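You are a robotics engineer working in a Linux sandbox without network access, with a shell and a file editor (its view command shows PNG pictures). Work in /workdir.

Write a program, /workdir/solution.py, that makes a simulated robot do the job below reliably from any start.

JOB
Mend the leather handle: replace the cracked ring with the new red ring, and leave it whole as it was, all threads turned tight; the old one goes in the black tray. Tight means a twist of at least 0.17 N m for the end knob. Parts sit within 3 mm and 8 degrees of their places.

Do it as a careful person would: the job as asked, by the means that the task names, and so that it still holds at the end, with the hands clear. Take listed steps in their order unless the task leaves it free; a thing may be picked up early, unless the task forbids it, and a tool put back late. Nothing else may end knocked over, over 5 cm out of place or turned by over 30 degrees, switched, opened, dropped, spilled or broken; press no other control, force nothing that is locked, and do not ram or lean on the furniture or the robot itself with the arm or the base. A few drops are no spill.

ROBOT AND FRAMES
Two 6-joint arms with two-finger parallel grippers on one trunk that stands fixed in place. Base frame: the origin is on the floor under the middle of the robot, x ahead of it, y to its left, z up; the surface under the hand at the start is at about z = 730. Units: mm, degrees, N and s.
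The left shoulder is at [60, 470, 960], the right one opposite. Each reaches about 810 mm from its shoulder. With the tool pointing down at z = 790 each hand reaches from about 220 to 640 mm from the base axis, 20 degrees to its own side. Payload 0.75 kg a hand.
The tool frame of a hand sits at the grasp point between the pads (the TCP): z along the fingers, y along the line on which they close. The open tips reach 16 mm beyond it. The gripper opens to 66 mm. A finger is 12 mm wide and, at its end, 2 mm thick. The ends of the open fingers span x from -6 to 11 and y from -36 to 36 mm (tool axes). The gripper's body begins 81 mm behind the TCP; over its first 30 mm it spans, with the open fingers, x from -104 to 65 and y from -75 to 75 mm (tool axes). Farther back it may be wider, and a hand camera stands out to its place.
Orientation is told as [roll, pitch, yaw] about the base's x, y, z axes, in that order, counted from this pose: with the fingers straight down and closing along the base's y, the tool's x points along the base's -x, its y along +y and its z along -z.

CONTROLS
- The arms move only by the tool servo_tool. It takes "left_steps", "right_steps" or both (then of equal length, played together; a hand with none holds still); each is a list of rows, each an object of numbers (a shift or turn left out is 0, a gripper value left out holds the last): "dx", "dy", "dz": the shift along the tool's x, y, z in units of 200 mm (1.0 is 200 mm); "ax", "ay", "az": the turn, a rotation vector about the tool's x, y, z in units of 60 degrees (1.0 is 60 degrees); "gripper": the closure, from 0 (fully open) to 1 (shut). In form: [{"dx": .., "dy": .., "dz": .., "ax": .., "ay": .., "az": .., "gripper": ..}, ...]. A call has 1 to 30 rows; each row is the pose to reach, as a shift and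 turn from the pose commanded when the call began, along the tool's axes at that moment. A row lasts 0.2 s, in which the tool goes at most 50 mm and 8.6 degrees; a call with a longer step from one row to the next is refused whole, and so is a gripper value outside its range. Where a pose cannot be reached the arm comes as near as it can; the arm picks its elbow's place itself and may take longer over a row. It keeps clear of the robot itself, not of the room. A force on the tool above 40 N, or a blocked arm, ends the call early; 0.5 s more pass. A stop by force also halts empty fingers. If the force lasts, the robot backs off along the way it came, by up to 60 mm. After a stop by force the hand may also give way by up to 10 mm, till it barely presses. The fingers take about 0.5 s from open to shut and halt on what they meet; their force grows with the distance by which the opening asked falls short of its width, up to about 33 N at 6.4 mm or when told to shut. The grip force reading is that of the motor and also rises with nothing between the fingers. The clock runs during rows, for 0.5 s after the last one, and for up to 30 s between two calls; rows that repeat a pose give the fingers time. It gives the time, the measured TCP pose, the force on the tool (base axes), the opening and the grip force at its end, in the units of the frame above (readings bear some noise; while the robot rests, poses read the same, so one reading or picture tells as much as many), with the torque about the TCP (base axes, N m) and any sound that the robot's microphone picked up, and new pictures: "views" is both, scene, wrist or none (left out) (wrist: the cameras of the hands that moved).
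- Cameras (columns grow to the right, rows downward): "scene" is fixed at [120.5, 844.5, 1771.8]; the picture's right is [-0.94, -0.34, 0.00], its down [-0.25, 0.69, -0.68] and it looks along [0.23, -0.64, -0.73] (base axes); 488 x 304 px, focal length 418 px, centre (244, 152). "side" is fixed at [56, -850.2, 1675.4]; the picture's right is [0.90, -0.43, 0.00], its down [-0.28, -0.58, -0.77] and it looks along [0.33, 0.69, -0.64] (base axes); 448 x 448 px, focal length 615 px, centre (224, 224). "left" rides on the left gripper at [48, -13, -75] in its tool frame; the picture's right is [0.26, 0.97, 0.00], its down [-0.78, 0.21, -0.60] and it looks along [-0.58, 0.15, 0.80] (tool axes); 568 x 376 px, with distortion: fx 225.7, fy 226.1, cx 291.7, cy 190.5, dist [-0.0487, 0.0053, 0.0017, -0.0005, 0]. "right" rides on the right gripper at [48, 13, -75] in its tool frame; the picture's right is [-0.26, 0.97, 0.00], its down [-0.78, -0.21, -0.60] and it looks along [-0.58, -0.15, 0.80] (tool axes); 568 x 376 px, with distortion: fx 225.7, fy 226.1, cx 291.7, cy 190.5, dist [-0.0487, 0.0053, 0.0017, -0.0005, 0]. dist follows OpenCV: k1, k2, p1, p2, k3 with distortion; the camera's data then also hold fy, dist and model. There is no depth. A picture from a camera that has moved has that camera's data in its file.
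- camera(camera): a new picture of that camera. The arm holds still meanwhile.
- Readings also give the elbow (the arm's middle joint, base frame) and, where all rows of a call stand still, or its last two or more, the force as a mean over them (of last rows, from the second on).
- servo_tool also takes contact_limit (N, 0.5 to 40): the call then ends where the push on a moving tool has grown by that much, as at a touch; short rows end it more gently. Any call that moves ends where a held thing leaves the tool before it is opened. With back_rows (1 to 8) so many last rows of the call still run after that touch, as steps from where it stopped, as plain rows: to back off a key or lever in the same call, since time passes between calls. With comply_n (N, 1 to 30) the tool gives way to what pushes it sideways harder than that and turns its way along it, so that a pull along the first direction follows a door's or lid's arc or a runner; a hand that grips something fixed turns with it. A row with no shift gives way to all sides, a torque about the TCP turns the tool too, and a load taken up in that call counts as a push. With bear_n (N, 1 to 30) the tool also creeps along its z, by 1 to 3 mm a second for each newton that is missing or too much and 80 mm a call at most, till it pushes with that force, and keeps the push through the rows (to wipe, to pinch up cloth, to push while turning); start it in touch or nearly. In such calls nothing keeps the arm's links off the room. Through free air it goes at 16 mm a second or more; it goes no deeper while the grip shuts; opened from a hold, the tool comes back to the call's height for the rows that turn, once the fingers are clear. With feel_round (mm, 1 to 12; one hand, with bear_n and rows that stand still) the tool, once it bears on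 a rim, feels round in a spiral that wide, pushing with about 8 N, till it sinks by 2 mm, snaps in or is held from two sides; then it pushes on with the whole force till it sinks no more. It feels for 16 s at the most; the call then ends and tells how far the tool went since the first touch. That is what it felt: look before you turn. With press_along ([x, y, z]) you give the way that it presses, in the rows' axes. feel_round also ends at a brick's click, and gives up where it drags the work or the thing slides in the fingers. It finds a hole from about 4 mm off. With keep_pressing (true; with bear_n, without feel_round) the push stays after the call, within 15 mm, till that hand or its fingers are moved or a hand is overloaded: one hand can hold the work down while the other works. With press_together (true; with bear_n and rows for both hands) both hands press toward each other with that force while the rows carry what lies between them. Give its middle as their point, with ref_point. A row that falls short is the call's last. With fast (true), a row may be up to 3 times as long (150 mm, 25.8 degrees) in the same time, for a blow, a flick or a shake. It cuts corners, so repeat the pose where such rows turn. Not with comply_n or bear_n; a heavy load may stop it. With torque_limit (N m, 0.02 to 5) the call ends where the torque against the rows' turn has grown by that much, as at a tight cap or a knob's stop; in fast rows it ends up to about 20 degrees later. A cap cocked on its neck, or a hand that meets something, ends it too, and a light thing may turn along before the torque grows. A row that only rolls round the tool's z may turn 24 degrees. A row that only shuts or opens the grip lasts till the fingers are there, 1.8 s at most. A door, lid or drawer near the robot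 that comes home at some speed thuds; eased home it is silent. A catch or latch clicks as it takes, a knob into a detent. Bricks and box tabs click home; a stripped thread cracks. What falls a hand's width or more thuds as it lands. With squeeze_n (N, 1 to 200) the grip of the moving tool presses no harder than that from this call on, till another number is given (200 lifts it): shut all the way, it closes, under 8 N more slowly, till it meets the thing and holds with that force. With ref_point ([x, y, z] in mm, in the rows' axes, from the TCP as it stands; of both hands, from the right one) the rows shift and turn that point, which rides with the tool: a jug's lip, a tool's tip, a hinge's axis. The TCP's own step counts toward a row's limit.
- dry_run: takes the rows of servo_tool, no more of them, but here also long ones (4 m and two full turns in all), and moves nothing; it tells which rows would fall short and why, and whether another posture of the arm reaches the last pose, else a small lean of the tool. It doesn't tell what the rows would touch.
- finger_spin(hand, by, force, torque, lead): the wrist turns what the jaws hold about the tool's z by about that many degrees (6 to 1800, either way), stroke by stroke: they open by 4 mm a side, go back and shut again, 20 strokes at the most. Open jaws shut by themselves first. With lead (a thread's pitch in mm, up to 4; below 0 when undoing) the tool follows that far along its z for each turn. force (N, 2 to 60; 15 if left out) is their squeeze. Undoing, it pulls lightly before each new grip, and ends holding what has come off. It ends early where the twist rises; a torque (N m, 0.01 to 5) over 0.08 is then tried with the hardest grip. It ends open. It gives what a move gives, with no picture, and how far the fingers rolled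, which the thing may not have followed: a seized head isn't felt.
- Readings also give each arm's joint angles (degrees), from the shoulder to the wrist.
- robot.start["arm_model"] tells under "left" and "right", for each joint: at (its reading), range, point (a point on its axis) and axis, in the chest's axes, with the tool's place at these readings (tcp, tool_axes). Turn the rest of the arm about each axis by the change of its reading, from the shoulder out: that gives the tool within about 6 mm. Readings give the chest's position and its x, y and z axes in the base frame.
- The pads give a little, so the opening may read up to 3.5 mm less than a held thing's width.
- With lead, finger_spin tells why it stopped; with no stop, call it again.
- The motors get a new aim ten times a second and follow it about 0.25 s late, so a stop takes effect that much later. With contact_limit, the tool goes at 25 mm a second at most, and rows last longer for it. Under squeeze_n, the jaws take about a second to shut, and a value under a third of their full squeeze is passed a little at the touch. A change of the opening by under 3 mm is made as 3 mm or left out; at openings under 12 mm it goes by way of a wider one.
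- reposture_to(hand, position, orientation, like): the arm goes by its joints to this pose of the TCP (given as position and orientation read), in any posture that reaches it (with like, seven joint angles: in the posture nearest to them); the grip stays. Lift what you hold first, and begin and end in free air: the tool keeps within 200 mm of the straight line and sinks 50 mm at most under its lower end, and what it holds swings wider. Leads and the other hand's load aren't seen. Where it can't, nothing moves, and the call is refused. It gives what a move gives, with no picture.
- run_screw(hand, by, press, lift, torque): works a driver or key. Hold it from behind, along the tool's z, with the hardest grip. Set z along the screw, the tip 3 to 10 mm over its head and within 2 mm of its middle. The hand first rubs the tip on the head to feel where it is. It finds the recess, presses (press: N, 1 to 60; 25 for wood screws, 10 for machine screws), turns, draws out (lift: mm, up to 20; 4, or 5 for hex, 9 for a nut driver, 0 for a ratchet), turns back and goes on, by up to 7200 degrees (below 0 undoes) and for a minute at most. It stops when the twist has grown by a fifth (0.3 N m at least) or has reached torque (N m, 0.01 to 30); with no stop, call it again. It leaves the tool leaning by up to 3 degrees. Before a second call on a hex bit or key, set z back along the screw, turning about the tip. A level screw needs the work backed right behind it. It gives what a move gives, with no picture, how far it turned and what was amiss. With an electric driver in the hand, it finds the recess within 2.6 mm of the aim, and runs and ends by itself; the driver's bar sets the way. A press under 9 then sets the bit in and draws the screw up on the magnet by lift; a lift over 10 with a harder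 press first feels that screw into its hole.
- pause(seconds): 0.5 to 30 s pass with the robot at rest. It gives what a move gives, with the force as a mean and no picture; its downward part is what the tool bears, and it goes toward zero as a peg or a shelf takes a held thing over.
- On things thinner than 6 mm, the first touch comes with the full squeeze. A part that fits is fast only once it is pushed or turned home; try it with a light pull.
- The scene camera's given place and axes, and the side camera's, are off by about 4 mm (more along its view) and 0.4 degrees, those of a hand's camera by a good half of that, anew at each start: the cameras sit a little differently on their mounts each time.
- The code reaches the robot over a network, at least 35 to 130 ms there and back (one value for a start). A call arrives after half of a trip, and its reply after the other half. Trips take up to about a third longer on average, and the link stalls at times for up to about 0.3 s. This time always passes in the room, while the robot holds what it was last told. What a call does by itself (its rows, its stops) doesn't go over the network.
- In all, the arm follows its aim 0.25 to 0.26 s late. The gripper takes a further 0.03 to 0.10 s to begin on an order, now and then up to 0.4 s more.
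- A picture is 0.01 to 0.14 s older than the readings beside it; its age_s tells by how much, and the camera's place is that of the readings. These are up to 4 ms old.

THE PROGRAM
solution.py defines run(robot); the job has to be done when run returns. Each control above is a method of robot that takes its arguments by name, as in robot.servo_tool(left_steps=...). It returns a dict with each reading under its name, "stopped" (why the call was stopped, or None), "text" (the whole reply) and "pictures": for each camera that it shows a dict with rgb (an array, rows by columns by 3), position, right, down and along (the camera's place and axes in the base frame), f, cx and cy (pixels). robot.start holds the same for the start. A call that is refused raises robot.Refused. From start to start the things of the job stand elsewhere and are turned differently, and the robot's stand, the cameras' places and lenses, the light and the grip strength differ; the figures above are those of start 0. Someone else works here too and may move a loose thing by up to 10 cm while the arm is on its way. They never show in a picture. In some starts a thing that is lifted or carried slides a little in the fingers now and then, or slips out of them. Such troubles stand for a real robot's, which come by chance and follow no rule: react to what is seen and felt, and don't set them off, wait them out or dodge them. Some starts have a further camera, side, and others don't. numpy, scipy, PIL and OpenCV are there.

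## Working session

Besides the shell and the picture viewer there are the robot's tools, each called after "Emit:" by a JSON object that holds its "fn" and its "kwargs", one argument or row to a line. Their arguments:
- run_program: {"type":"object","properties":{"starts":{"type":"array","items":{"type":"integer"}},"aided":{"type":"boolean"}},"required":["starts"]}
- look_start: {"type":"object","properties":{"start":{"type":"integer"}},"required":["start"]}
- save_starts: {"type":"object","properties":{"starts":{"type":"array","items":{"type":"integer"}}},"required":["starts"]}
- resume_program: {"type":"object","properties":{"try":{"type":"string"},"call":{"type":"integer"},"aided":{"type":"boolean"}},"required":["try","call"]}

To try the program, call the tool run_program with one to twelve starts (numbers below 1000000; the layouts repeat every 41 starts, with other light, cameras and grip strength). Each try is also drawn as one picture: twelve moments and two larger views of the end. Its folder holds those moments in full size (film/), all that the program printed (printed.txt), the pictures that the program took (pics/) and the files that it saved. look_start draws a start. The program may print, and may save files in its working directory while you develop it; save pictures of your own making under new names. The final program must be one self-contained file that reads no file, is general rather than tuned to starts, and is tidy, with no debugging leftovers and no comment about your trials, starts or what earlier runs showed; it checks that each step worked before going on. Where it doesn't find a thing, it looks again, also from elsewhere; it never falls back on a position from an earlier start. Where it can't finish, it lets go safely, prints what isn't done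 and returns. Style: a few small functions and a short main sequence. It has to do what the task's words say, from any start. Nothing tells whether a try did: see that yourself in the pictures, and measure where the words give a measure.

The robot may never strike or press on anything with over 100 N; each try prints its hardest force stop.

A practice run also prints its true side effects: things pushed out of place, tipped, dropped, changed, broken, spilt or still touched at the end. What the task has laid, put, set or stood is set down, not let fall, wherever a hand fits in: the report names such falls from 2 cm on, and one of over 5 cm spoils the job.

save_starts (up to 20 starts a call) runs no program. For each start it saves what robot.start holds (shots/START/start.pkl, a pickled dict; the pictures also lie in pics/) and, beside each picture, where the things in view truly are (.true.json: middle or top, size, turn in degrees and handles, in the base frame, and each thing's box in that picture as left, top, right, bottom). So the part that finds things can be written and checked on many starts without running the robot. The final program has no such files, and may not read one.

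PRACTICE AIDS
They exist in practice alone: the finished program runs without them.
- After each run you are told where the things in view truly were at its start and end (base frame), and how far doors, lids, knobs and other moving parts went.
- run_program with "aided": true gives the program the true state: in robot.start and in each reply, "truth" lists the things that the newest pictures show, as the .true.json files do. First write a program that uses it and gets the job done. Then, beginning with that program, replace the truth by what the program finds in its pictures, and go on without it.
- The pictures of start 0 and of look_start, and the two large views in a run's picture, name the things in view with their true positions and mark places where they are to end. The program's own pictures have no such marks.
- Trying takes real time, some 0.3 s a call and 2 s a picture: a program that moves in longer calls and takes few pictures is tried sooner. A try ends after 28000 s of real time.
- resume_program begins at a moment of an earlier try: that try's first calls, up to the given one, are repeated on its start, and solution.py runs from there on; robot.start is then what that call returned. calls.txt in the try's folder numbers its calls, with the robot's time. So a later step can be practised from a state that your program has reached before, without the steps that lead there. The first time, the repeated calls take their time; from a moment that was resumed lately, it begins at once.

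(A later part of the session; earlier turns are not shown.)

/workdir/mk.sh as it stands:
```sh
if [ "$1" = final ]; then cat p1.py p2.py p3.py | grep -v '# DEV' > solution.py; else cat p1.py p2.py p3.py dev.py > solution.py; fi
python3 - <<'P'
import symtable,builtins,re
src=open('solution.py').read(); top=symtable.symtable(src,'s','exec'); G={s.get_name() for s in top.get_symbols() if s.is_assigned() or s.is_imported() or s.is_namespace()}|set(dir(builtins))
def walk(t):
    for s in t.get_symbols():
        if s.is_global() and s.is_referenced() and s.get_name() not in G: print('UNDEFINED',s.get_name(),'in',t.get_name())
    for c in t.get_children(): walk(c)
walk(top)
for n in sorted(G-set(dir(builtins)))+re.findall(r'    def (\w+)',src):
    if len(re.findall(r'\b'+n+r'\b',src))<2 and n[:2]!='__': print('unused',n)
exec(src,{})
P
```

```bash
cd /workdir && wc -l p1.py p2.py p3.py dev.py mk.sh && cat p1.py
```

```text
  271 p1.py
  308 p2.py
  685 p3.py
   32 dev.py
   13 mk.sh
 1309 total
"""Mend the stacked leather handle: swap the cracked ring for the red one and close it up again."""
from contextlib import suppress

import cv2
import numpy as np
from numpy.linalg import inv, norm
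from scipy.ndimage import gaussian_filter1d
from scipy.optimize import least_squares
from scipy.spatial.transform import Rotation


class Trouble(Exception):
    """A step could not be done."""


# ---------------------------------------------------------------- geometry (mm, degrees)

AHEAD, LEFT, UP = np.eye(3)
TABLE = 730.0
CRUISE = TABLE + 222


def turn(vector):
    return cv2.Rodrigues(np.radians(vector))[0]


def angles(matrix):
    return np.degrees(cv2.Rodrigues(np.array(matrix[:3, :3]))[0].ravel())


def frame(place=(0, 0, 0), axes=np.eye(3)):
    pose = np.eye(4)
    pose[:3, :3], pose[:3, 3] = axes, place
    return pose


def posed(place, yaw=0.0, lean=0.0):
    """A pose that faces along yaw, with its top leaning back."""
    return frame(place, turn(yaw * UP) @ turn(-lean * LEFT))


def raised(pose, height):
    return frame(height * UP) @ pose


def aloft(pose):
    return raised(pose, max(0, CRUISE - pose[2, 3]))


def apply(pose, points):
    return np.asarray(points) @ pose[:3, :3].T + pose[:3, 3]


def heading(vector):
    return np.degrees(np.arctan2(vector[1], vector[0]))


def tilt(pose):
    return np.degrees(np.arccos(np.clip(pose[2, 2], -1, 1)))


def wrap(angle):
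    return (angle + 180) % 360 - 180


def squared(axes):
    left, _, right = np.linalg.svd(np.transpose(axes))
    return left @ right


def steps(a, b, shift, swing):
    """How many steps of at most that shift and swing lie between two poses."""
    return max(norm((b - a)[:3, 3]) / shift, norm(angles(b @ inv(a))) / swing)


def between(a, b, share):
    return frame(a[:3, 3] + share * (b - a)[:3, 3], turn(share * angles(b @ inv(a))) @ a[:3, :3])


def ease(count):
    return (1 - np.cos(np.linspace(0, np.pi, int(1.5 * count) + 3)[1:])) / 2


# ---------------------------------------------------------------- arms

JOINTS = [0, 1, 3, 4, 5, 6]
TIPS = frame((3.8, 0, 16), np.diag([-1.0, 1, -1]))  # hand frame in the tool frame: between the tips, z up the fingers
FRICTION = np.array([0.22, 0.72, 0.42, 0.13, 0.03, 0.2])  # how far a moving joint trails its command
RUN_UP = np.array([0.45, 0.3, 0.4, -0.8, -0.7, 0.6])  # joint travel that takes up the backlash


class Arm:
    """One arm. Its poses are those of the hand frame, corrected by the calibrated joint offsets."""

    def __init__(self, robot, side):
        self.robot, self.side, self.load, self.stopped = robot, side, None, None
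        model, shot = robot.start["arm_model"][side], robot.start["pictures"][side]
        chest = frame(robot.start["chest position"], squared(robot.start["chest axes"]))
        self.home = np.array(model["at"])[JOINTS]
        self.points = apply(chest, model["point"])[JOINTS]
        self.axes = [axis / norm(axis) for axis in (model["axis"] @ chest[:3, :3].T)[JOINTS]]
        self.hand = chest @ frame(model["tcp"], squared(model["tool_axes"])) @ TIPS
        self.offset, self.origin = np.zeros(6), np.eye(4)
        self.read(robot.start)
        self.aim = posed(self.pose[:3, 3] + 4 * UP)
        self.sag = self.joints - self.inverse(self.aim, self.joints)
        self.mount = inv(self.pose) @ frame(shot["position"], squared([shot["right"], shot["down"], shot["along"]]))

    def shift(self, vector):
        """Correct where the whole arm is taken to stand."""
        self.points = self.points + vector
        self.origin, self.hand, self.aim = frame(vector) @ np.array([self.origin, self.hand, self.aim])

    def chain(self, joints):
        pose, points, axes = np.eye(4), [], []
        for point, axis, angle in zip(self.points, self.axes, joints - self.home):
            spin = turn(axis * angle)
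            pose = pose @ frame(point - spin @ point, spin)
            points.append(apply(pose, point))
            axes.append(pose[:3, :3] @ axis)
        return pose @ self.hand, np.array(points), np.array(axes)

    def forward(self, joints):
        return self.chain(joints)[0]

    def inverse(self, goal, joints):
        for _ in range(25):
            pose, points, axes = self.chain(joints)
            miss = np.r_[(goal - pose)[:3, 3], 3 * angles(goal @ inv(pose))]
            if np.abs(miss).max() < 0.01:
                return joints
            slope = np.c_[np.radians(np.cross(axes, pose[:3, 3] - points)), 3 * axes]
            step = np.linalg.solve(slope @ slope.T + 1e-3 * np.eye(6), slope @ miss)
            joints = joints + step * min(1, 20 / np.abs(step).max())
        raise Trouble(f"the {self.side} arm cannot reach {goal[:3, 3].round()}")

    def bearing(self, place):
        return heading(place - self.points[1])

    def reaches(self, pose):
        """Whether the pose keeps elbow and wrist well away from straight and from their stops."""
        bearing = self.bearing(pose[:3, 3])
        if not 200 < norm(apply(pose, (3.8, 0, 216)) - self.points[1]) < 582:
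            return False
        try:
            joints = self.inverse(pose, np.array([-bearing, 30, 90, 0, 60, wrap(heading(pose[:3, 0]) - bearing)]))
        except Trouble:
            return False
        return joints[1] < 65 and abs(joints[3]) < 75 and 16 < joints[4] < 118 and abs(joints[5]) < 160

    def read(self, reply):
        self.reply, self.width, self.push = reply, reply[self.side + "_width"], reply[self.side + "_contact_force"][2]
        roll, pitch, yaw = reply[self.side + "_orientation"]
        tool = posed(reply[self.side + "_position"], yaw, -pitch) @ frame(axes=turn(roll * AHEAD) @ TIPS[:3, :3])
        self.joints = self.inverse(self.origin @ tool @ TIPS, np.array(reply[self.side + "_joint angles"])[JOINTS])

    @property
    def pose(self):
        return self.forward(self.joints + self.offset)

    @property
    def yaw(self):
        return heading(self.pose[:3, 0])

    @property
    def twist(self):
        """The torque about the vertical, reckoned from the wrist alone, which has the least friction."""
        return self.reply[self.side + "_ft_torque"] @ self.forward(self.joints)[:3, 2] / self.pose[2, 2]

    def relax(self):
        """After a call that has left the commanded pose unknown, command the one that holds the arm where it is."""
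        self.aim = self.forward(self.joints - self.sag)
        position = (inv(self.origin) @ self.aim @ inv(TIPS))[:3, 3]
        orientation = Rotation.from_matrix(self.aim[:3, :3]).as_euler("xyz", degrees=True)
        with suppress(self.robot.Refused):
            self.read(self.robot.reposture_to(hand=self.side, position=position.tolist(), orientation=orientation.tolist(),
                                              like=list(self.reply[self.side + "_joint angles"])))

    def send(self, aims, width=None, **options):
        """Command the poses row by row, until they are through or a call is stopped."""
        rows, swing = [], 25 if options.get("fast") else 8.4
        for a, b in zip([self.aim] + aims, aims):
            rows += [between(a, b, share) for share in np.linspace(0, 1, int(steps(a, b, 48, swing)) + 2)[1:]]
        for first in range(0, len(rows), 30):
            call, back = [], TIPS @ inv(self.aim)
            for aim in rows[first:first + 30]:
                step = back @ aim @ inv(TIPS)
                values = [*step[:3, 3] / 200, *angles(step) / 60] + ([] if width is None else [1 - width / 66])
                call.append(dict(zip(("dx", "dy", "dz", "ax", "ay", "az", "gripper"), np.round(values, 7).tolist())))
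            self.read(self.robot.servo_tool(**{self.side + "_steps": call}, **options))
            self.aim, self.stopped, short = aim, self.reply["stopped"], "out of reach" in self.reply["text"]
            if self.stopped or short or "bear_n" in options:
                self.relax()
            if short:
                raise Trouble(f"the {self.side} arm fell short of its goal")
            if self.load and self.width < 17:
                self.load = None
                raise Trouble("a part slipped out of the fingers")
            if self.stopped:
                return

    def play(self, path, free=True, **options):
        """Follow joint angles, leading each joint by its friction. In free air, learn how the joints sag."""
        start, way, aims = self.pose, 0, []
        for last, joints in zip([self.joints + self.offset] + path, path):
            way = np.clip(0.6 * way + (joints - last) / 0.05, -1, 1)
            command = joints - self.offset - self.sag + FRICTION * way
            aims.append(self.forward(command))
        self.send(aims, **options)
        if free and not self.stopped:
            lag = self.joints - command
            sag = np.where(np.abs(way) == 1, lag + FRICTION * way, np.clip(self.sag, lag - FRICTION, lag + FRICTION))
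            self.sag += (sag - self.sag) * min(0.9, 0.45 + steps(start, self.pose, 200, 90))

    def route(self, goals, pace, swing=8.0):
        """Joint angles along straight lines through the goals, turning the way that the wrist allows."""
        marks, path = [], [self.joints + self.offset]
        for pose in [self.pose] + goals:
            bearing = self.bearing(pose[:3, 3])
            marks.append(np.r_[pose[:3, 3], bearing + wrap(heading(pose[:3, 0]) - bearing), np.degrees(np.arcsin(pose[2, 0]))])
        for a, b in zip(marks, marks[1:]):
            for share in ease(max(norm((b - a)[:3]) / pace, norm((b - a)[3:]) / swing)):
                *place, yaw, lean = a + share * (b - a)
                with suppress(Trouble):  # a stretch beyond reach is cut short
                    path.append(self.inverse(posed(place, yaw, lean), path[-1]))
        return path[1:-1] + [self.inverse(posed(place, yaw, lean), path[-1])]

    def move(self, goal, pace=40.0, swing=8.0, **options):
        self.play(self.route([goal], pace, swing), fast=swing > 8, **options)

    def settle(self, goal, tolerance=1.5, via=(), **options):
        """Come to rest at the goal, always from the same side of each joint's backlash."""
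        *path, target = self.route([*via, goal], 44 if via else 25)
        path = [joints - RUN_UP * min(1, 2 / (len(path) - i)) for i, joints in enumerate(path)]
        for _ in range(6):
            self.play(path + [target - RUN_UP * share for share in (1, 0.55, 0.2, 0)], **options)
            if self.stopped:
                raise Trouble(f"the {self.side} hand met something")
            if norm((self.pose - goal)[:3, 3] * (1, 1, 0.7)) < tolerance or self.push > 12:
                return
            path, tolerance = [target - RUN_UP], tolerance * 1.1

    def travel(self, goal, tolerance=4.0, **options):
        """Go to the goal; if it is not close by, pass over the top of the handle."""
        start, via = self.pose, []
        if norm((goal - start)[:2, 3]) > 30 or norm(angles(goal @ inv(start))) > 20:
            via = [aloft(pose) for pose in (start, goal) if pose[2, 3] < CRUISE - 8]
        self.settle(goal, tolerance, via, **options)

    def press(self, depth):
        """Sink gently by up to that depth; tell whether something stopped the hand."""
        goal = raised(self.pose, -depth)
        for _ in range(4):
            before = self.pose[2, 3]
            self.move(goal, 2.5, free=False, contact_limit=6)
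            if not self.stopped or before - self.pose[2, 3] < 1:
                break
        return self.pose[2, 3] > goal[2, 3] + 2

    def feel(self, radius):
        """Bear down lightly and feel round for a hole."""
        down = (TIPS @ inv(self.forward(self.joints)) @ self.forward(self.route([raised(self.pose, -20)], 20)[-1] - self.offset) @ inv(TIPS))[:3, 3]
        self.send([self.aim] * 2, bear_n=5, feel_round=radius, press_along=(down / norm(down)).tolist())

    def grip(self, width):
        """Take any strain off the arm and set the opening."""
        self.load = None
        self.send([self.forward(self.joints - self.sag)] * 2, width)

    def look(self):
        return View(self, self.robot.camera(camera=self.side)["pictures"][self.side])
```

```bash
cd /workdir && cat p2.py
```

```text
# ---------------------------------------------------------------- shapes
# A shape is a cloud of points that stands for its convex hull. A model lists (shape, shapes that may hide it).

def lathe(profile, centre=(0, 0), count=36):
    a = np.arange(count) * 2 * np.pi / count
    return np.vstack([np.c_[centre[0] + r * np.cos(a), centre[1] + r * np.sin(a), [z] * count] for r, z in profile])


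def box(xs, ys, zs):
    return np.array([[x, y, z] for x in xs for y in ys for z in zs], float)


def disc(radius, height, bevel, centre=(0, 0), count=36):
    return lathe([(radius - bevel, 0), (radius, bevel), (radius, height - bevel), (radius - bevel, height)], centre, count)


def fingers(width, low, high, bulge=0.0):
    return [np.vstack([box((-5.3 - 0.205 * z, 4.5 + 0.346 * z), side * (width / 2 + np.array([0.092 * z, 2.1 + 0.414 * z + bulge])), [z])
                       for z in (low, high)]) for side in (-1, 1)]


ROD_TOP, ROD_SHOULDER = 191.0, 175.0
DOME = lathe([(11.8, 1), (11.8, 11)] + [(10.9 * np.cos(a), 11 + 11 * np.sin(a)) for a in np.linspace(0.1, 1.5, 8)])
EYE = lathe([(6.55 + 2 * np.cos(a), 4 + 2 * np.sin(a)) for a in np.linspace(-1.5, 1.5, 7)], (23.9, 0))
EYEHOLE = lathe([(4.6, 4)], (23.9, 0))
NECK = box((9, 18), (-4, 4), (2, 6))
STEM = lathe([(15, 40), (15, 170), (12.5, 181)])
SCREW = box((-24, 24), (40, 54), (20, 36))
CROWN = np.vstack([DOME[DOME[:, 2] > 11] + 180 * UP, lathe([(11.3, 172.3), (11.3, 190)])])
HANDLE = [CROWN, NECK + 172 * UP, EYE + 172 * UP, STEM]
HEAD = 2 * [(CROWN, HANDLE[1:3]), (EYE + 172 * UP, HANDLE[:2])] + [(EYEHOLE + 172 * UP, HANDLE[:2])]
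FOOT = [(box((-64.5, 64.5), (-49.5, 49.5), [15.2]), HANDLE + [SCREW])]
TRAY = [(np.vstack([disc(10, 14, 1.2, corner, 12) for corner in box((-50, 50), (-40, 40), [0])]), [])]


# ---------------------------------------------------------------- sight

CELL = 2.0
GRID = np.stack(np.meshgrid(np.arange(180, 800, CELL), np.arange(-520, 820, CELL), [TABLE], indexing="ij"), -1)[:, :, 0]


class View:
    """A picture of a hand camera."""

    def __init__(self, arm, shot):
        self.arm, self.joints, self.width = arm, arm.joints, arm.width
        self.lens = np.array([[shot["f"], 0, shot["cx"]], [0, shot["fy"], shot["cy"]], [0, 0, 1]])
        self.rgb = cv2.GaussianBlur(cv2.undistort(np.float32(shot["rgb"]), self.lens, np.array(shot["dist"])), (0, 0), 0.6)
        tone = cv2.GaussianBlur(np.log(self.rgb + 40), (0, 0), 0.7)
        slope = (cv2.Sobel(tone, -1, 1, 0) + 1j * cv2.Sobel(tone, -1, 0, 1)) / 8
        self.grain = (slope ** 2).sum(2) / ((np.abs(slope) ** 2).sum(2) + 0.03 ** 2)
        self.hide_fingers()

    def hide_fingers(self):
        """Ignore the picture's border and what the fingers cover."""
        shapes = fingers(self.width, 0, 40) + fingers(self.width, 35, 70, 12)
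        self.blind = np.pad(self.mask(shapes, self.hand)[4:-4, 4:-4], 4, constant_values=True)

    @property
    def hand(self):
        return self.arm.forward(self.joints + self.arm.offset)

    @property
    def camera(self):
        return self.hand @ self.arm.mount

    def project(self, points, pose=np.eye(4)):
        rays = apply(inv(self.camera) @ pose, points) @ self.lens.T
        return np.clip(rays[..., :2] / np.maximum(rays[..., 2:], 1), -2000, 2000)

    def mask(self, shapes, pose):
        mask = np.zeros(self.rgb.shape[:2], np.uint8)
        for shape in shapes:
            cv2.fillConvexPoly(mask, cv2.convexHull(np.int32(self.project(shape, pose).round())), 1)
        return cv2.dilate(mask, np.ones((5, 5))) > 0

    def sample(self, image, pixels):
        return cv2.remap(np.float32(image), np.float32(pixels), None, cv2.INTER_LINEAR, borderMode=cv2.BORDER_REPLICATE)

    def tones(self, points):
        """Log colours at a grid of points, NaN where they are not seen."""
        pixels = self.project(points)
        return np.where(self.sample(self.blind, pixels)[..., None] > 0, np.nan, np.log(self.sample(self.rgb, pixels) + 8))

    def chart(self, points=GRID + 9 * UP):
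        """Log colours relative to the bare table; by default of the whole table, as from above."""
        around = self.hand[:3, 3] * (1, 1, 0) + lathe([(r, TABLE) for r in range(30, 200, 10)])
        return self.tones(points) - np.nanpercentile(self.tones(around[None])[0], 75, axis=0)

    def tint(self, points):
        return np.median(np.nan_to_num(self.chart(points[None])[0]), axis=0)

    def outline(self, model, pose):
        """Points of the model that lie on its outline, and the outline's normals in the picture."""
        points, normals = [np.zeros((1, 3))], [np.zeros((1, 2))]
        for shape, covers in model:
            pixels = self.project(shape, pose)
            a = cv2.convexHull(np.float32(pixels), returnPoints=False)[:, 0]
            b = np.roll(a, -1)
            sides = pixels[b] - pixels[a]
            run = np.r_[0, np.cumsum(norm(sides, axis=1))]
            if run[-1] < 2:
                continue
            share, side = np.modf(np.interp(np.arange(0, run[-1] - 1, 2.0), run, np.arange(len(run))))
            side, share = side.astype(int), share[:, None]
            spots = shape[a[side]] * (1 - share) + shape[b[side]] * share
            free = self.sample(self.mask(covers, pose), self.project(spots[None], pose))[0] == 0
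            points.append(spots[free])
            normals.append((sides[side] / np.diff(run)[side, None] @ [[0, -1], [1, 0]])[free])
        return np.vstack(points), np.vstack(normals)

    def match(self, model, pose, span=0):
        """Slide the model's outline by up to span pixels; give how well it fits (up to 1) and the pose moved there."""
        points, normals = self.outline(model, pose)
        pixels, size = np.int32(self.project(points, pose).round()), 2 * span + 1
        grain, clear = np.pad(self.grain * ~self.blind, span), np.pad(~self.blind, span)
        total, count = np.zeros((2, size, size))
        for (u, v), (nu, nv) in zip(pixels, normals):
            if 0 <= u < self.blind.shape[1] and 0 <= v < self.blind.shape[0]:
                total += (grain[v:v + size, u:u + size] * complex(nu, -nv) ** 2).real
                count += clear[v:v + size, u:u + size]
        _, score, _, best = cv2.minMaxLoc(total / np.maximum(count, 0.6 * len(points) + 1))
        middle, camera = apply(pose, model[0][0].mean(0)), self.camera
        ray = camera[:3, :3] @ inv(self.lens) @ [*(self.project(middle) + best - span), 1]
        return score, frame(camera[:3, 3] + ray * (middle[2] - camera[2, 3]) / ray[2] - middle) @ pose

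    def encloses(self, model, pose):
        """How well the weakest quarter of the model's outline is borne out by the picture."""
        points, normals = self.outline(model, pose)
        pixels, ways = self.project(points[None], pose), normals @ (1, 1j)
        grain = self.sample(self.grain.real * ~self.blind, pixels) + 1j * self.sample(self.grain.imag * ~self.blind, pixels)
        support = (grain[0] * ways.conj() ** 2).real
        quarters = (ways * np.exp(0.25j * np.pi * np.arange(8))[:, None]).real > 0.7
        return min(quarters @ support / (quarters.sum(1) + 1))

    def edges(self, model, pose, reach):
        """Outline points, their weighted normals and the strongest edge within reach pixels of each."""
        points, normals = self.outline(model, pose)
        spots, offsets = self.project(points, pose), np.arange(-reach - 2, reach + 2.01, 0.5)
        lines, along = spots[:, None] + normals[:, None] * offsets[:, None], normals[:, None] @ [[0, 1], [-1, 0]]
        profile = sum(self.sample(self.rgb, lines + k * along) for k in (-1, 0, 1))
        contrast = norm(gaussian_filter1d(profile, 1.5, axis=1, order=1), axis=2)
        best = np.argmax(contrast[:, 3:-3], 1) + 3
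        low, peak, high = (contrast[np.arange(len(best)), best + k] for k in (-1, 0, 1))
        shift = offsets[best] + 0.5 * np.clip(0.5 * (low - high) / np.minimum(low - 2 * peak + high, -1e-9), -1, 1)
        usable = (self.sample(self.blind, spots[None])[0] == 0) & (peak >= np.maximum(low, high))
        weight = usable * np.clip(peak / (np.percentile(peak, 60) + 1e-6), 0, 1)
        return points, normals * weight[:, None], spots + normals * shift[:, None]

    def fit(self, model, pose, about, spread, reaches=(3, 2, 1.5), start=None):
        """Refine a pose on the edges. spread: how far it may plausibly shift and turn in the frame `about`."""
        def moved(x):
            return about @ frame(x[:3], turn(x[3:])) @ inv(about) @ pose

        def misfit(x):
            return np.r_[((self.project(points, moved(x)) - found) * normals).sum(1), 0.6 * x / spread]

        first = inv(about) @ (pose if start is None else start) @ inv(pose) @ about
        x = np.r_[first[:3, 3], angles(first)]
        for reach in reaches:
            points, normals, found = self.edges(model, moved(x), reach)
            for _ in range(3):
                miss = misfit(x)
                slope = np.array([misfit(x + 0.01 * e) - miss for e in np.eye(6)]) / 0.01
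                trust = np.r_[1 / (1 + (4 * miss[:-6] / reach) ** 2), np.ones(6)]
                x = x - np.linalg.solve(slope * trust @ slope.T, slope * trust @ miss)
        return moved(x)

    def track(self, models, pose, about, spread, span):
        """Fit a rigid thing whose pieces are first sought one by one; give the score of the worst piece and the pose."""
        def moved(x):
            return about @ frame(x[:3], turn(x[3:])) @ inv(about) @ pose

        marks = np.array([model[0][0].mean(0) for model in models])
        pixels = [self.project(mark, self.match(model, pose, span)[1]) for mark, model in zip(marks, models)]
        x = least_squares(lambda x: np.r_[(self.project(marks, moved(x)) - pixels).ravel(), 2 * x / spread], np.zeros(6)).x
        found = self.fit(sum(models, []), pose, about, spread, (5, 4, 3, 2, 1.5), moved(x))
        return min(self.match(model, found)[0] for model in models), found

    def best(self, model, poses, span):
        return top(self.match(model, pose, span) for pose in poses)


def top(scored):
    return max(scored, key=lambda found: found[0])


def relief(chart, inner, outer):
    """A chart's mean over a small square, less that over a large one."""
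    sizes = [(int(2 * radius / CELL) | 1,) * 2 for radius in (inner, outer)]
    small, large = (cv2.blur(np.nan_to_num(chart), size) / np.maximum(cv2.blur(np.float32(np.isfinite(chart)), size), 0.5) for size in sizes)
    return small - large


def oddity(chart):
    return np.abs(chart.mean(2)) + norm(np.diff(chart), axis=2)


def peaks(field, inner, outer, least):
    """Places where a field stands out from its surroundings by at least that much, the strongest first."""
    contrast, found = relief(field, inner, outer), []
    while contrast.max() > least and len(found) < 16:
        place = GRID[np.unravel_index(contrast.argmax(), contrast.shape)]
        found.append((contrast.max(), place))
        contrast[norm(GRID - place, axis=2) < outer] = 0
    return found


def calibrate_mount(view):
    """Find where the camera sits on the hand from the fingertips in its picture."""
    hand, roots = view.hand, fingers(view.width, 35, 70, 12)
    view.blind[:] = False
    tips = [[(tip, roots)] for tip in fingers(view.width, 0, 40)]
    score, seen = view.track(tips, hand, hand, np.array([6, 6, 6, 0.01, 0.01, 0.01]), 22)
    if score > 0.5:
        view.arm.mount = inv(seen) @ view.camera
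    return score > 0.5


def calibrate_joints(arm, sights, vice):
    """Find the joint offsets under which the sights show one upright handle; give the vice's pose and how many agree."""
    def placed(x):
        return vice @ posed((x[6], x[7], 0), x[8])

    def bearings(pose):
        marks = apply(pose, np.vstack([box((-50, 50), (-40, 40), [15])] + 3 * [190 * UP]))
        return np.ravel(np.c_[100 * marks, [7500] * len(marks)] / norm(marks, axis=1)[:, None])

    def misses(x):
        arm.offset = x[:6]
        return np.array([bearings(inv(view.camera) @ placed(x)) - bearings(seen) for view, seen in sights])

    doubt = (50, 50, 15) if arm.side == "left" else (10, 10, 1)  # the left arm has placed the vice for the right one
    x, trust = np.zeros(9), 1
    for _ in range(4):
        x = least_squares(lambda x: np.r_[x / (0.7, 0.7, 0.7, 2.5, 2.5, 2.5, *doubt), np.ravel(trust * misses(x))], x).x
        worst = np.abs(misses(x)).max(1, keepdims=True)
        trust = (1 + (worst / 1.6) ** 4) ** -0.5
    return placed(x), np.sum(worst < 3)


def sight_handle(view, pose):
    """How well the picture shows the whole handle near that pose of the vice, and the vice's pose in it."""
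    for span in (25, 10):
        score, pose = view.track([FOOT, HEAD], pose, raised(pose, 190), np.array([16, 16, 16, 6, 6, 6]), span)
    brass = [view.tint(apply(pose, spots)) @ (0.5, 0.5, -1) for spots in (lathe([(7, 191)]), lathe([(6.5, 176)], (23.9, 0)))]
    return score * (min(brass) > 0.15), pose


def sight_tray(view, place):
    """How well the picture shows a tray near that place, and the tray's pose."""
    _, pose = view.best(TRAY, [posed(place, yaw) for yaw in range(0, 180, 5)], 40)
    for span in (4, 4):
        score, pose = view.track([TRAY], pose, pose, np.array([12, 12, 5, 0.001, 0.001, 6]), span)
    return score, pose


class Part:
    """A piece of the handle. Its frame sits in the middle of its underside; the pads take it at the height `hold`."""

    def __init__(self, name, seat, hue, radius=12.5, height=14.0, bevel=1.2, hold=7.0):
        self.name, self.seat, self.hue, self.radius, self.height, self.hold = name, seat, hue, radius, height, hold
        self.pose = self.held = None  # where it lies loose, and how it sits in the hand
        self.body = DOME if name == "knob" else disc(radius, height, bevel)
        self.model = [(self.body, [NECK] if name == "lug" else [])]
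        if name != "knob":
            self.model += 2 * [(lathe([(3.5, height)]), [])]
        if name == "lug":
            self.model += [(EYE, [self.body, NECK]), (EYEHOLE, [])]
        if name == "ferrule":
            self.model += [(lathe([(radius - bevel, height)]), [])]

    def middle(self, pose):
        return apply(pose, self.height / 2 * UP)

    def resting(self, place, yaw=0.0, lean=0.0):
        """Its pose with its middle over the place and its lowest point at that height."""
        pose = posed(0, yaw, lean)
        return frame(place - np.r_[self.middle(pose)[:2], apply(pose, self.body)[:, 2].min()]) @ pose

    def shows(self, view, pose):
        """Whether outline and colour in the picture agree with the part at that pose."""
        hue = -np.diff(view.tint(self.middle(pose) + lathe([(7, 2)])))
        leeway = 0.55 if self.name == "ferrule" else 0.2 + 0.45 * norm(self.hue)  # the ferrule mirrors its surroundings
        note(self.name, 'shows', round(view.match(self.model, pose)[0], 2), round(view.encloses(self.model, pose), 2), np.round(hue.tolist(), 2).tolist(), pose[:3, 3], int(tilt(pose)))  # DEV
        return view.match(self.model, pose)[0] > 0.35 and norm(hue - self.hue) < leeway

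    def grip(self, pose, yaw, lean):
        """The hand's pose that takes the part at that pose."""
        return posed(apply(pose, self.hold * UP), yaw, lean) @ frame(-3 * UP)

    def grips(self, pose, bearing, lean):
        """All ways to take the part, the handiest first."""
        if tilt(pose) > 20:
            way = heading(pose[:3, 2])
            return [self.grip(pose, way + 90 - 90 * side, -side * lean) for lean in (30, 15, 0, -15, -30) for side in (1, -1)]
        yaws = bearing + np.array(sorted(range(-120, 121, 10), key=abs))
        if self.name == "lug":
            yaws = [yaw for turned in (0, 180) for yaw in yaws if abs(wrap(yaw + turned - heading(pose[:3, 0]))) < 27]
        return [self.grip(pose, yaw, lean) for lean in (lean, 12, 22, 0, 35, -22) for yaw in yaws]

    def carried(self, place, yaw):
        """The hand's pose that holds the part as upright as it can, resting at the place."""
        hand = posed(0, yaw, np.clip(np.degrees(np.arctan2(self.held[0, 2], self.held[2, 2])), -30, 35))
        pose = hand @ self.held
        return frame(place - np.r_[pose[:2, 3], apply(pose, self.body)[:, 2].min()]) @ hand
```

```bash
cd /workdir && sed -n 1,360p p3.py
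```

```text
# ---------------------------------------------------------------- the bench: what lies where

OPEN, SHUT = 42, 12
THREAD = 6.0  # length of the knob's thread, which has a pitch of 1 mm
SLACK = 60  # undone by this many degrees, the knob leaves the lug free
TIGHT = 0.17  # N m
STRETCH = 25  # the lean of a hand that has far to reach
TURNS = np.array([0, 30, -30, 60, -60, 90, -90])
POSTS = {side: [posed((x, middle + y, TABLE + 380), 0, lean) for x, y, lean in ((260, out, 10), (260, -out, 10), (290, 0, -12))]
         for side, middle, out in (("left", 335, 145), ("right", -280, -150))}  # for overlooking the table; hands rest at the first
HAND = np.array([[(-11, -31, -2), (12, 31, 18)], [(-19, -46, 18), (25, 46, 50)],
                 [(-28, -78, 50), (38, 78, 80)], [(-88, -88, 75), (120, 88, 400)]])  # boxes, with a margin


def clearance(pose, obstacles):
    local = apply(inv(pose), obstacles)[:, None]
    return np.maximum(HAND[:, 0] - local, local - HAND[:, 1]).max(2).min()


def inside(pose, place, length, width):
    return pose is not None and np.all(np.abs(apply(inv(pose), place)[:2]) < (length / 2, width / 2))


class Bench:
    def __init__(self, robot):
        self.left, self.right = Arm(robot, "left"), Arm(robot, "right")
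        brass, cream = (0.26, 0.85), (0.04, 0.08)
        self.knob = Part("knob", 180, brass, 11.8, 22)
        self.lug = Part("lug", 172, brass, 11.3, 8, 0.6, hold=5)
        self.stack = [self.lug, Part("ferrule", 162, (0.03, 0.06), 13.3, 10, 1.9, hold=5), Part("brown ring", 148, (0.3, 0.12)),
                      Part("upper cream ring", 134, cream), Part("green ring", 120, (-0.2, 0.12)), Part("lower cream ring", 106, cream)]
        self.cracked = Part("cracked ring", 92, (0.25, 0.03), hold=9.5)
        self.red = Part("red ring", 92, (0.87, -0.05), hold=9.5)
        self.parts = [self.knob, *self.stack, self.cracked, self.red]
        self.overviews, self.vice, self.spares, self.bin = [], None, None, None
        self.lean = self.swing = self.facing = 0  # how the left hand works on the handle
        self.eye = self.undone = self.tries = 0  # the lug's proper yaw, the knob's turn, failed tries of this step
        self.blanks = []  # places where the part in question could not be picked up
        self.idle = []  # twists read while the knob ran freely

    def use(self, arm):
        """Send the other arm out of the way."""
        other = self.right if arm is self.left else self.left
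        if steps(other.pose, POSTS[other.side][0], 50, 15) > 1:
            other.travel(POSTS[other.side][0], 12)
        return arm

    def rod(self, height):
        return self.vice[:3, 3] + height * UP

    def overlook(self, arm, post):
        self.use(arm).travel(frame(TURNS[self.tries] * LEFT) @ post, 12, width=None if arm.load else 66)
        return arm.look()

    def survey(self):
        """Look the table over, calibrate both arms on the handle, and find the trays and the red ring."""
        self.overviews = []
        for arm in (self.left, self.right):
            arm.offset = np.zeros(6)
            arm.shift(-arm.origin[:3, 3])
            views = [self.overlook(arm, post) for post in POSTS[arm.side]]
            if not any([calibrate_mount(view) for view in views]):
                raise Trouble(f"the {arm.side} camera does not show the fingertips")
            for view in views:
                view.hide_fingers()
            self.overviews += views
            if arm is self.left:
                self.find_vice()
                self.calibrate(arm, [(30, 245, 0), (10, 218, 50), (0, 218, 0), (10, 218, -50), (55, 215, 0), (55, 165, 0)])
                self.eye = self.sight_lug()
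            else:
                self.calibrate(arm, [(150, 280, 0), (110, 245, 0), (130, 215, 0)])
        if self.eye is None:
            raise Trouble("the lug is not seen")
        self.plan_strokes()
        reds = [found for view in self.overviews[:3] for found in peaks(view.chart() @ (1, -1, 0), 10, 30, 0.15)]
        reds = [(strength, place) for strength, place in reds if 100 < norm(place - self.rod(0)) < 500]
        if reds:
            place = top(reds)[1]
            score, tray = top(view.best(TRAY, [posed(place, yaw) for yaw in range(0, 180, 5)], 12) for view in self.overviews[:3])
            self.red.pose, self.spares = frame(place + 4 * UP), tray if score > 0.3 else None
            note('spares', score)  # DEV
        self.bin = self.sight_bin(self.overviews[:2:-1])
        note('survey', self.vice[:3, 3], heading(self.vice[:3, 0]), [p if p is None else (p[:3, 3], int(heading(p[:3, 0]))) for p in (self.red.pose, self.spares, self.bin)], self.lean, self.swing)  # DEV

    def face_handle(self, arm, back, height, turned=0):
        """Look at the handle from that far short of it, leaning no more than the reach needs."""
        yaw, turned = arm.bearing(self.rod(0)), turned + TURNS[self.tries] / 4
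        for extra in range(0, 300, 30):
            place = apply(posed(self.rod(height), yaw), -(back + extra) * AHEAD)
            for pose in (posed(place, yaw + turned, lean) for lean in range(back // 60 * 12, 31, 6)):
                if arm.reaches(pose) and arm.reaches(aloft(pose)):
                    arm.travel(pose, width=66)
                    return arm.look()
        raise Trouble("the handle is out of reach")

    def find_vice(self):
        greens = [place for view in self.overviews for _, place in peaks(view.chart() @ (-1, 1, 0), 45, 100, 0.07)]
        for place in sorted(greens, key=lambda place: norm(place[:2] - (400, 150)))[:5]:
            self.vice = frame(place)
            view = self.face_handle(self.left, 40, 290)
            _, pose = view.best(FOOT, [posed(place, yaw) for yaw in range(0, 180, 4)], 45)
            score, pose = top(sight_handle(view, pose @ posed(0, yaw)) for yaw in (0, 180))
            note('vice', place, round(score, 2), pose[:3, 3])  # DEV
            if score > 0.45:
                self.vice, _ = calibrate_joints(self.left, [(view, inv(view.camera) @ pose)], posed(place, heading(pose[:3, 0])))
                return
        raise Trouble("the handle in its vice was not found")

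    def calibrate(self, arm, stands):
        sights, agreeing = [], 0
        for stand in stands:
            view = self.face_handle(arm, *stand)
            score, pose = sight_handle(view, view.match(FOOT, self.vice, 40)[1])
            note('sight', arm.side, round(score, 2), apply(pose, 190 * UP) - self.rod(190), angles(pose @ inv(self.vice)))  # DEV
            if score > 0.4:
                sights.append((view, inv(view.camera) @ pose))
                vice, agreeing = calibrate_joints(arm, sights, self.vice)
                if arm is self.left:
                    self.vice = vice
                arm.shift((self.vice - vice)[:3, 3])
        note('offsets', arm.offset, agreeing, [(apply(v.camera @ s, 190 * UP) - self.rod(190)).round(1).tolist() for v, s in sights])  # DEV
        if agreeing < 0.6 * len(stands):
            raise Trouble("the handle is not seen clearly")

    def plan_strokes(self):
        """Choose the least lean at which the left hand can work on the handle, and its swing to either side."""
        self.facing = self.left.bearing(self.rod(0))
        for self.lean, self.swing in ((0, 110), (8, 90), (14, 70), (20, 62), (25, 50), (30, 42), (34, 32)):
            places = [(self.rod(222), self.swing), (apply(posed(self.rod(222), self.facing), 22 * AHEAD), 0)]
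            if all(self.left.reaches(posed(place, self.facing + side * yaw, self.lean)) for place, yaw in places for side in (-1, 1)):
                return
        raise Trouble("the handle is out of reach")

    def sight_lug(self):
        """Which way the eye of the lug on the rod points; None if the lug is not seen there."""
        view = self.face_handle(self.use(self.left), 10, 222)
        model, place = (HEAD, self.rod(0)) if self.knob.pose is None else (self.lug.model, self.rod(self.lug.seat))
        _, pose = view.best(model, [posed(place, yaw) for yaw in range(0, 360, 4)], 10)
        score, pose = view.track([model], pose, pose, np.array([3, 3, 0.2, 0.001, 0.001, 5]), 2)
        note('lug yaw', round(score, 2), round(wrap(heading(pose[:3, 0]) - heading(self.vice[:3, 0])), 1), pose[:3, 3] - place)  # DEV
        if min(score, view.match(model[-2:], pose)[0]) < 0.45:
            return None
        self.follow(pose[:3, 3])
        return heading(pose[:3, 0])

    def follow(self, place):
        """The vice creeps as it is worked on: move it half way to where its rod was seen or felt."""
        self.vice = frame((place - self.rod(0)) * (0.5, 0.5, 0)) @ self.vice

    def sight_vice(self):
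        """Look whether the vice has been moved by more than a creep."""
        view = self.face_handle(self.use(self.left), 30, 245)
        stayed, (score, pose) = (view.best(FOOT, [self.vice @ posed(0, yaw) for yaw in range(-far, far + 1)], 2 * far) for far in (3, 35))
        note('sight vice', round(stayed[0], 2), round(score, 2), (pose - self.vice)[:3, 3], angles(pose @ inv(self.vice)))  # DEV
        if score > max(0.5, stayed[0] + 0.12):
            self.vice, self.eye = pose, self.eye + angles(pose @ inv(self.vice))[2]
            self.plan_strokes()

    def sight_bin(self, views):
        """The black tray's pose, if these pictures show it."""
        for view in views:
            if view.arm.load:
                view.blind |= view.mask([view.arm.load.body * 1.3], view.hand @ view.arm.load.held)
            darks = [place for _, place in peaks(-view.chart().mean(2), 40, 100, 0.25) if place[0] > 240]
            for place in ([] if self.bin is None else [self.bin[:3, 3]]) + darks[:4]:
                score, pose = sight_tray(view, place)
                note('bin', round(score, 2), pose[:3, 3], round(view.tint(apply(pose, lathe([(32, 4)]))).mean(), 2))  # DEV
                if score > 0.65 and view.tint(apply(pose, lathe([(32, 4)]))).mean() < -0.25 and norm(pose[:3, 3] - self.rod(0)) > 110:
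                    return pose
        return None

    def floor(self, place):
        """The height of whatever a part at that place lies on."""
        trays = any(inside(tray, place, 115, 95) for tray in (self.spares, self.bin))
        return TABLE + (15.6 if inside(self.vice, place, 130, 100) else 4 if trays else 0)

    def obstacles(self, part):
        """Points on everything that the hand has to keep clear of while it deals with the part."""
        plate, x, y = box(np.linspace(-1, 1, 13), np.linspace(-1, 1, 11), [1]), *self.vice[:2, 3]
        points = [apply(self.vice, shape) for shape in (
            plate * (65, 50, 16), plate[::3] * (25, 25, 46), plate[::3] * (24, 14, 36) + 40 * LEFT,
            lathe([(14, z) for z in range(50, 201, 15)], count=8), EYE[::24] + 172 * UP)]
        points += [apply(tray, plate[np.abs(plate[:, :2]).max(1) == 1] * (58, 48, 14)) for tray in (self.spares, self.bin) if tray is not None]
        points += [apply(other.pose, shape[::7]) for other in self.parts if other is not part and other.pose is not None for shape, _ in other.model]
        points += [box([max(x + 140, 548) + 0.35 * z], y + np.arange(-330, 291, 20), [TABLE + z]) for z in range(10, 270, 40)]  # room for the leaflet
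        return np.vstack(points + [box([195], range(-500, 800, 25), [TABLE + 103])])  # the robot's own stand

    def best_grip(self, arm, part, pose, least=-14):
        """The clearest grip in reach on the part at that pose, or None."""
        obstacles = self.obstacles(part)
        grips = part.grips(pose, arm.bearing(pose[:3, 3]), self.lean * (arm is self.left))
        for room, grip in sorted(((min(clearance(grip, obstacles), 0), grip) for grip in grips), key=lambda found: -found[0]):
            if room >= least and arm.reaches(grip) and arm.reaches(aloft(grip)):
                return grip
        return None

    def sight_part(self, arm, part, guess, fallen, span=30):
        """Look at a loose part from close by; its pose, or None if it is not there."""
        view = arm.look()
        score, pose = view.match(part.model, guess, span)
        if fallen or score < 0.35 or norm((pose - guess)[:3, 3]) > 12:
            found = []
            for height in {self.floor(place) for place in part.middle(guess) + lathe([(12, 0)], count=8)}:
                place = np.r_[part.middle(guess)[:2], height]
                flat = [part.resting(place, yaw) for yaw in range(0, 360, 8 if part is self.lug else 360)]
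                tipped = [part.resting(place, yaw, 90) for yaw in range(0, 360, 12)]
                for poses, odds in ((flat, 0.1 if part.name in ("ferrule", "lug") else 0.02), (tipped, 0)):
                    score, pose = view.best(part.model, poses, span)
                    found.append((score + odds, pose))
            pose = top(found)[1]
            fallen = True
        free, level = (view.fit(part.model, pose, frame(part.middle(pose)), np.array([6, 6, doubt, 0.3, 0.3, 10])) for doubt in (6, 0.01))
        pose = level if arm is self.left and abs((free - level)[2, 3]) < 8 else free
        return pose if part.shows(view, pose) and (not fallen or view.encloses(part.model, pose) > 0.12) else None

    def approach(self, arm, part, guess, fallen=False):
        """Hover over where the part should lie, with that arm if it can, and note its pose. Give the arm, or None."""
        for arm in (arm, self.right if arm is self.left else self.left):
            grip = self.best_grip(arm, part, guess)
            if grip is not None:
                self.use(arm).travel(raised(grip, 45 if fallen else 32), width=OPEN)
                part.pose = self.sight_part(arm, part, guess, fallen, 45)
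                return None if part.pose is None else arm
        return None

    def leads(self, part, before):
        """Take an overview again; give the strength and place of each spot that may be the part."""
        self.use(before.arm).travel(before.hand, 1.5, width=66)
        view = before.arm.look()
        view.blind |= view.mask(HANDLE, self.vice)
        chart = view.chart()
        field = chart @ (1, -1, 0) if part is self.red else np.minimum(oddity(chart - before.chart()), oddity(relief(chart, 2, 34)))
        return [(strength, place) for strength, place in peaks(field, 10, 26, 0.03) if norm(place[:2] - view.hand[:2, 3]) < 450]

    def search(self, part):
        """Find a part that has gone astray by what has changed on the table since the survey."""
        def accounted(place, margin):
            given_up = sum(norm((place - blank)[:2]) < margin for blank in self.blanks) > 2
            discarded = self.cracked.pose is not None and inside(self.bin, place, 140, 120)
            return given_up or discarded or any(norm((place - spot)[:2]) < margin for spot in known)

        part.pose = None
        known = [part.middle(other.pose) for other in self.parts if other.pose is not None]
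        known += [] if self.lug.pose is None else [apply(self.lug.pose, EYE.mean(0))]
        for views in (self.overviews[:3], self.overviews[3:]):
            leads, tried = [lead for before in views for lead in self.leads(part, before)], []
            note('leads', part.name, [(round(float(s), 2), p[:2].tolist()) for s, p in sorted(leads, key=lambda found: -found[0]) if not accounted(p, 22)][:6])  # DEV
            for _, place in sorted(leads, key=lambda lead: -lead[0]):
                if len(tried) < 3 + self.tries and not accounted(place, 22) and all(norm(place - spot) > 20 for spot in tried):
                    tried.append(place)
                    if self.approach(self.left, part, frame([*place[:2], self.floor(place)]), fallen=True):
                        if not accounted(part.middle(part.pose), 15):
                            return
                        part.pose = None
        raise Trouble(f"the {part.name} was not found")


# ---------------------------------------------------------------- handling loose parts

def clasp(arm, part, pose):
    """Shut the fingers on a part at that pose; tell whether they have it."""
    arm.grip(SHUT)
    if arm.width > 2 * part.radius + 1.5:
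        arm.grip(SHUT)
    note('clasp', part.name, arm.width, (inv(arm.pose) @ pose)[:3, 3])  # DEV
    if not -5 < arm.width - 2 * part.radius < 2.2:
        return False
    part.pose, part.held, arm.load = None, inv(arm.pose) @ pose, part
    part.held[1, 3] -= part.middle(part.held)[1]
    return True


def inspect(view, part):
    """Measure how the part sits in the fingers; it may have slid or turned there."""
    hand, about = view.hand, view.hand @ frame(part.middle(part.held))
    kept = view.track([part.model], hand @ part.held, about, np.array([4, 2, 0.05, 0.1, 0.1, 10]), 6)
    poses = [about @ posed(0, 0, lean) @ inv(about) @ hand @ part.held for lean in range(-64, 65, 8)]
    _, pose = view.best(part.model, [kept[1]] + [pose for pose in poses if (inv(pose) @ view.camera)[2, 3] > -12], 18)
    slid = view.track([part.model], pose, about, np.array([6, 2, 5, 0.5, 10, 10]), 3)
    note('inspect', part.name, part.held[:3, 3], *[(round(s, 2), (inv(hand) @ p - part.held)[:3, 3], angles(inv(hand) @ p @ inv(part.held))) for s, p in (kept, slid)])  # DEV
    score, pose = slid if slid[0] > kept[0] + 0.14 else kept
    if score > 0.3:
        part.held = inv(hand) @ pose


def set_down(bench, arm, part, place, yaw):
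    """Lower the held part until it rests at the place, let go, and see where it lies."""
    arm.travel(part.carried(place + 14 * UP, yaw))
    if not arm.press(22) and not arm.press(12):
        raise Trouble(f"the {part.name} met nothing to rest on")
    pose = arm.pose @ part.held
    note('down', part.name, pose[:3, 3] - place, arm.push)  # DEV
    pose = raised(pose, np.clip(place[2] - apply(pose, part.body)[:, 2].min(), -4, 4))
    arm.grip(OPEN)
    arm.settle(raised(arm.pose, 32), 4)
    part.pose = bench.sight_part(arm, part, pose, tilt(pose) > 15)
    if part.pose is None:
        raise Trouble(f"the {part.name} is not where it was set down")


def free_spot(bench, arm, part, taker):
    """A bare place near the handle, and a yaw, where the arm can set the part down and the taker can pick it up."""
    obstacles, margin, (x, y, _) = bench.obstacles(part), -4 * min(bench.tries, 3), bench.rod(0)
    places = box(np.arange(max(285, x - 190), x + 135, 10), np.arange(y - 300, y + 560, 15), [TABLE])
    for place in sorted(places, key=lambda place: norm(place - bench.rod(0) - (0, 200 if taker is bench.left else 0, 0))):
        if norm((obstacles - place)[:, :2], axis=1).min() < 44 or bench.floor(place) > TABLE:
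            continue
        for yaw in arm.bearing(place) + TURNS:
            pose = part.carried(place, yaw)
            if clearance(pose, obstacles) > 5 + margin and arm.reaches(pose) and arm.reaches(aloft(pose)):
                standing = posed(place, heading((pose @ part.held)[:3, 0]))
                grip = bench.best_grip(taker, part, standing, margin)
                if grip is not None and (taker is bench.right or rod_yaw(bench, part, inv(grip) @ standing) is not None):
                    return place, yaw
                if part is not bench.lug:
                    break
    raise Trouble(f"there is no room to set the {part.name} down")


def bin_spot(bench, arm, part):
    """Carry the part over the black tray; give the middle of its floor and a yaw for setting the part down, or None."""
    for height in (170, 90):
        if bench.bin is None:
            bench.bin = bench.sight_bin(bench.overlook(arm, post) for post in POSTS[arm.side])
        if bench.bin is None:
            return None
        place, obstacles = bench.bin[:3, 3] + 4 * UP, bench.obstacles(part)
        poses = [part.carried(place, yaw) for yaw in arm.bearing(place) + TURNS]
        pose = max(poses, key=lambda pose: (arm.reaches(pose) and arm.reaches(aloft(pose)), min(clearance(pose, obstacles), 0)))
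        arm.travel(pose @ frame((-15, 0, height)))
        bench.bin = bench.sight_bin([arm.look()])
    return None if bench.bin is None else (bench.bin[:3, 3] + 4 * UP, heading(pose[:3, 0]))


def park(bench, arm, part):
    """Put the held part aside; the cracked ring goes into the black tray, or else within the right hand's reach."""
    taker = bench.right if part is bench.cracked else bench.left
    spot = arm is taker is bench.right and bin_spot(bench, arm, part)
    set_down(bench, arm, part, *(spot or free_spot(bench, arm, part, taker)))


def pick_up(bench, arm, part):
    """Pick a loose part up, with that arm if it can; give the arm that holds it."""
    pose, part.pose = part.pose, None
    helper = pose is not None and bench.approach(arm, part, pose)
    if not helper:
        bench.search(part)
        bench.blanks.append(part.middle(part.pose))
        helper = bench.approach(arm, part, part.pose)
    for _ in range(3):
        grip = bench.best_grip(helper, part, part.pose) if helper and part.pose is not None else None
        if grip is None:
            raise Trouble(f"the {part.name} cannot be taken where it lies")
        grip = raised(grip, 0.04 * tilt(grip) - 0.5 * bench.tries)
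        if steps(helper.pose, grip, 2, 25) < 1:
            break
        if steps(aloft(helper.pose), aloft(grip), 8, 15) > 1:
```

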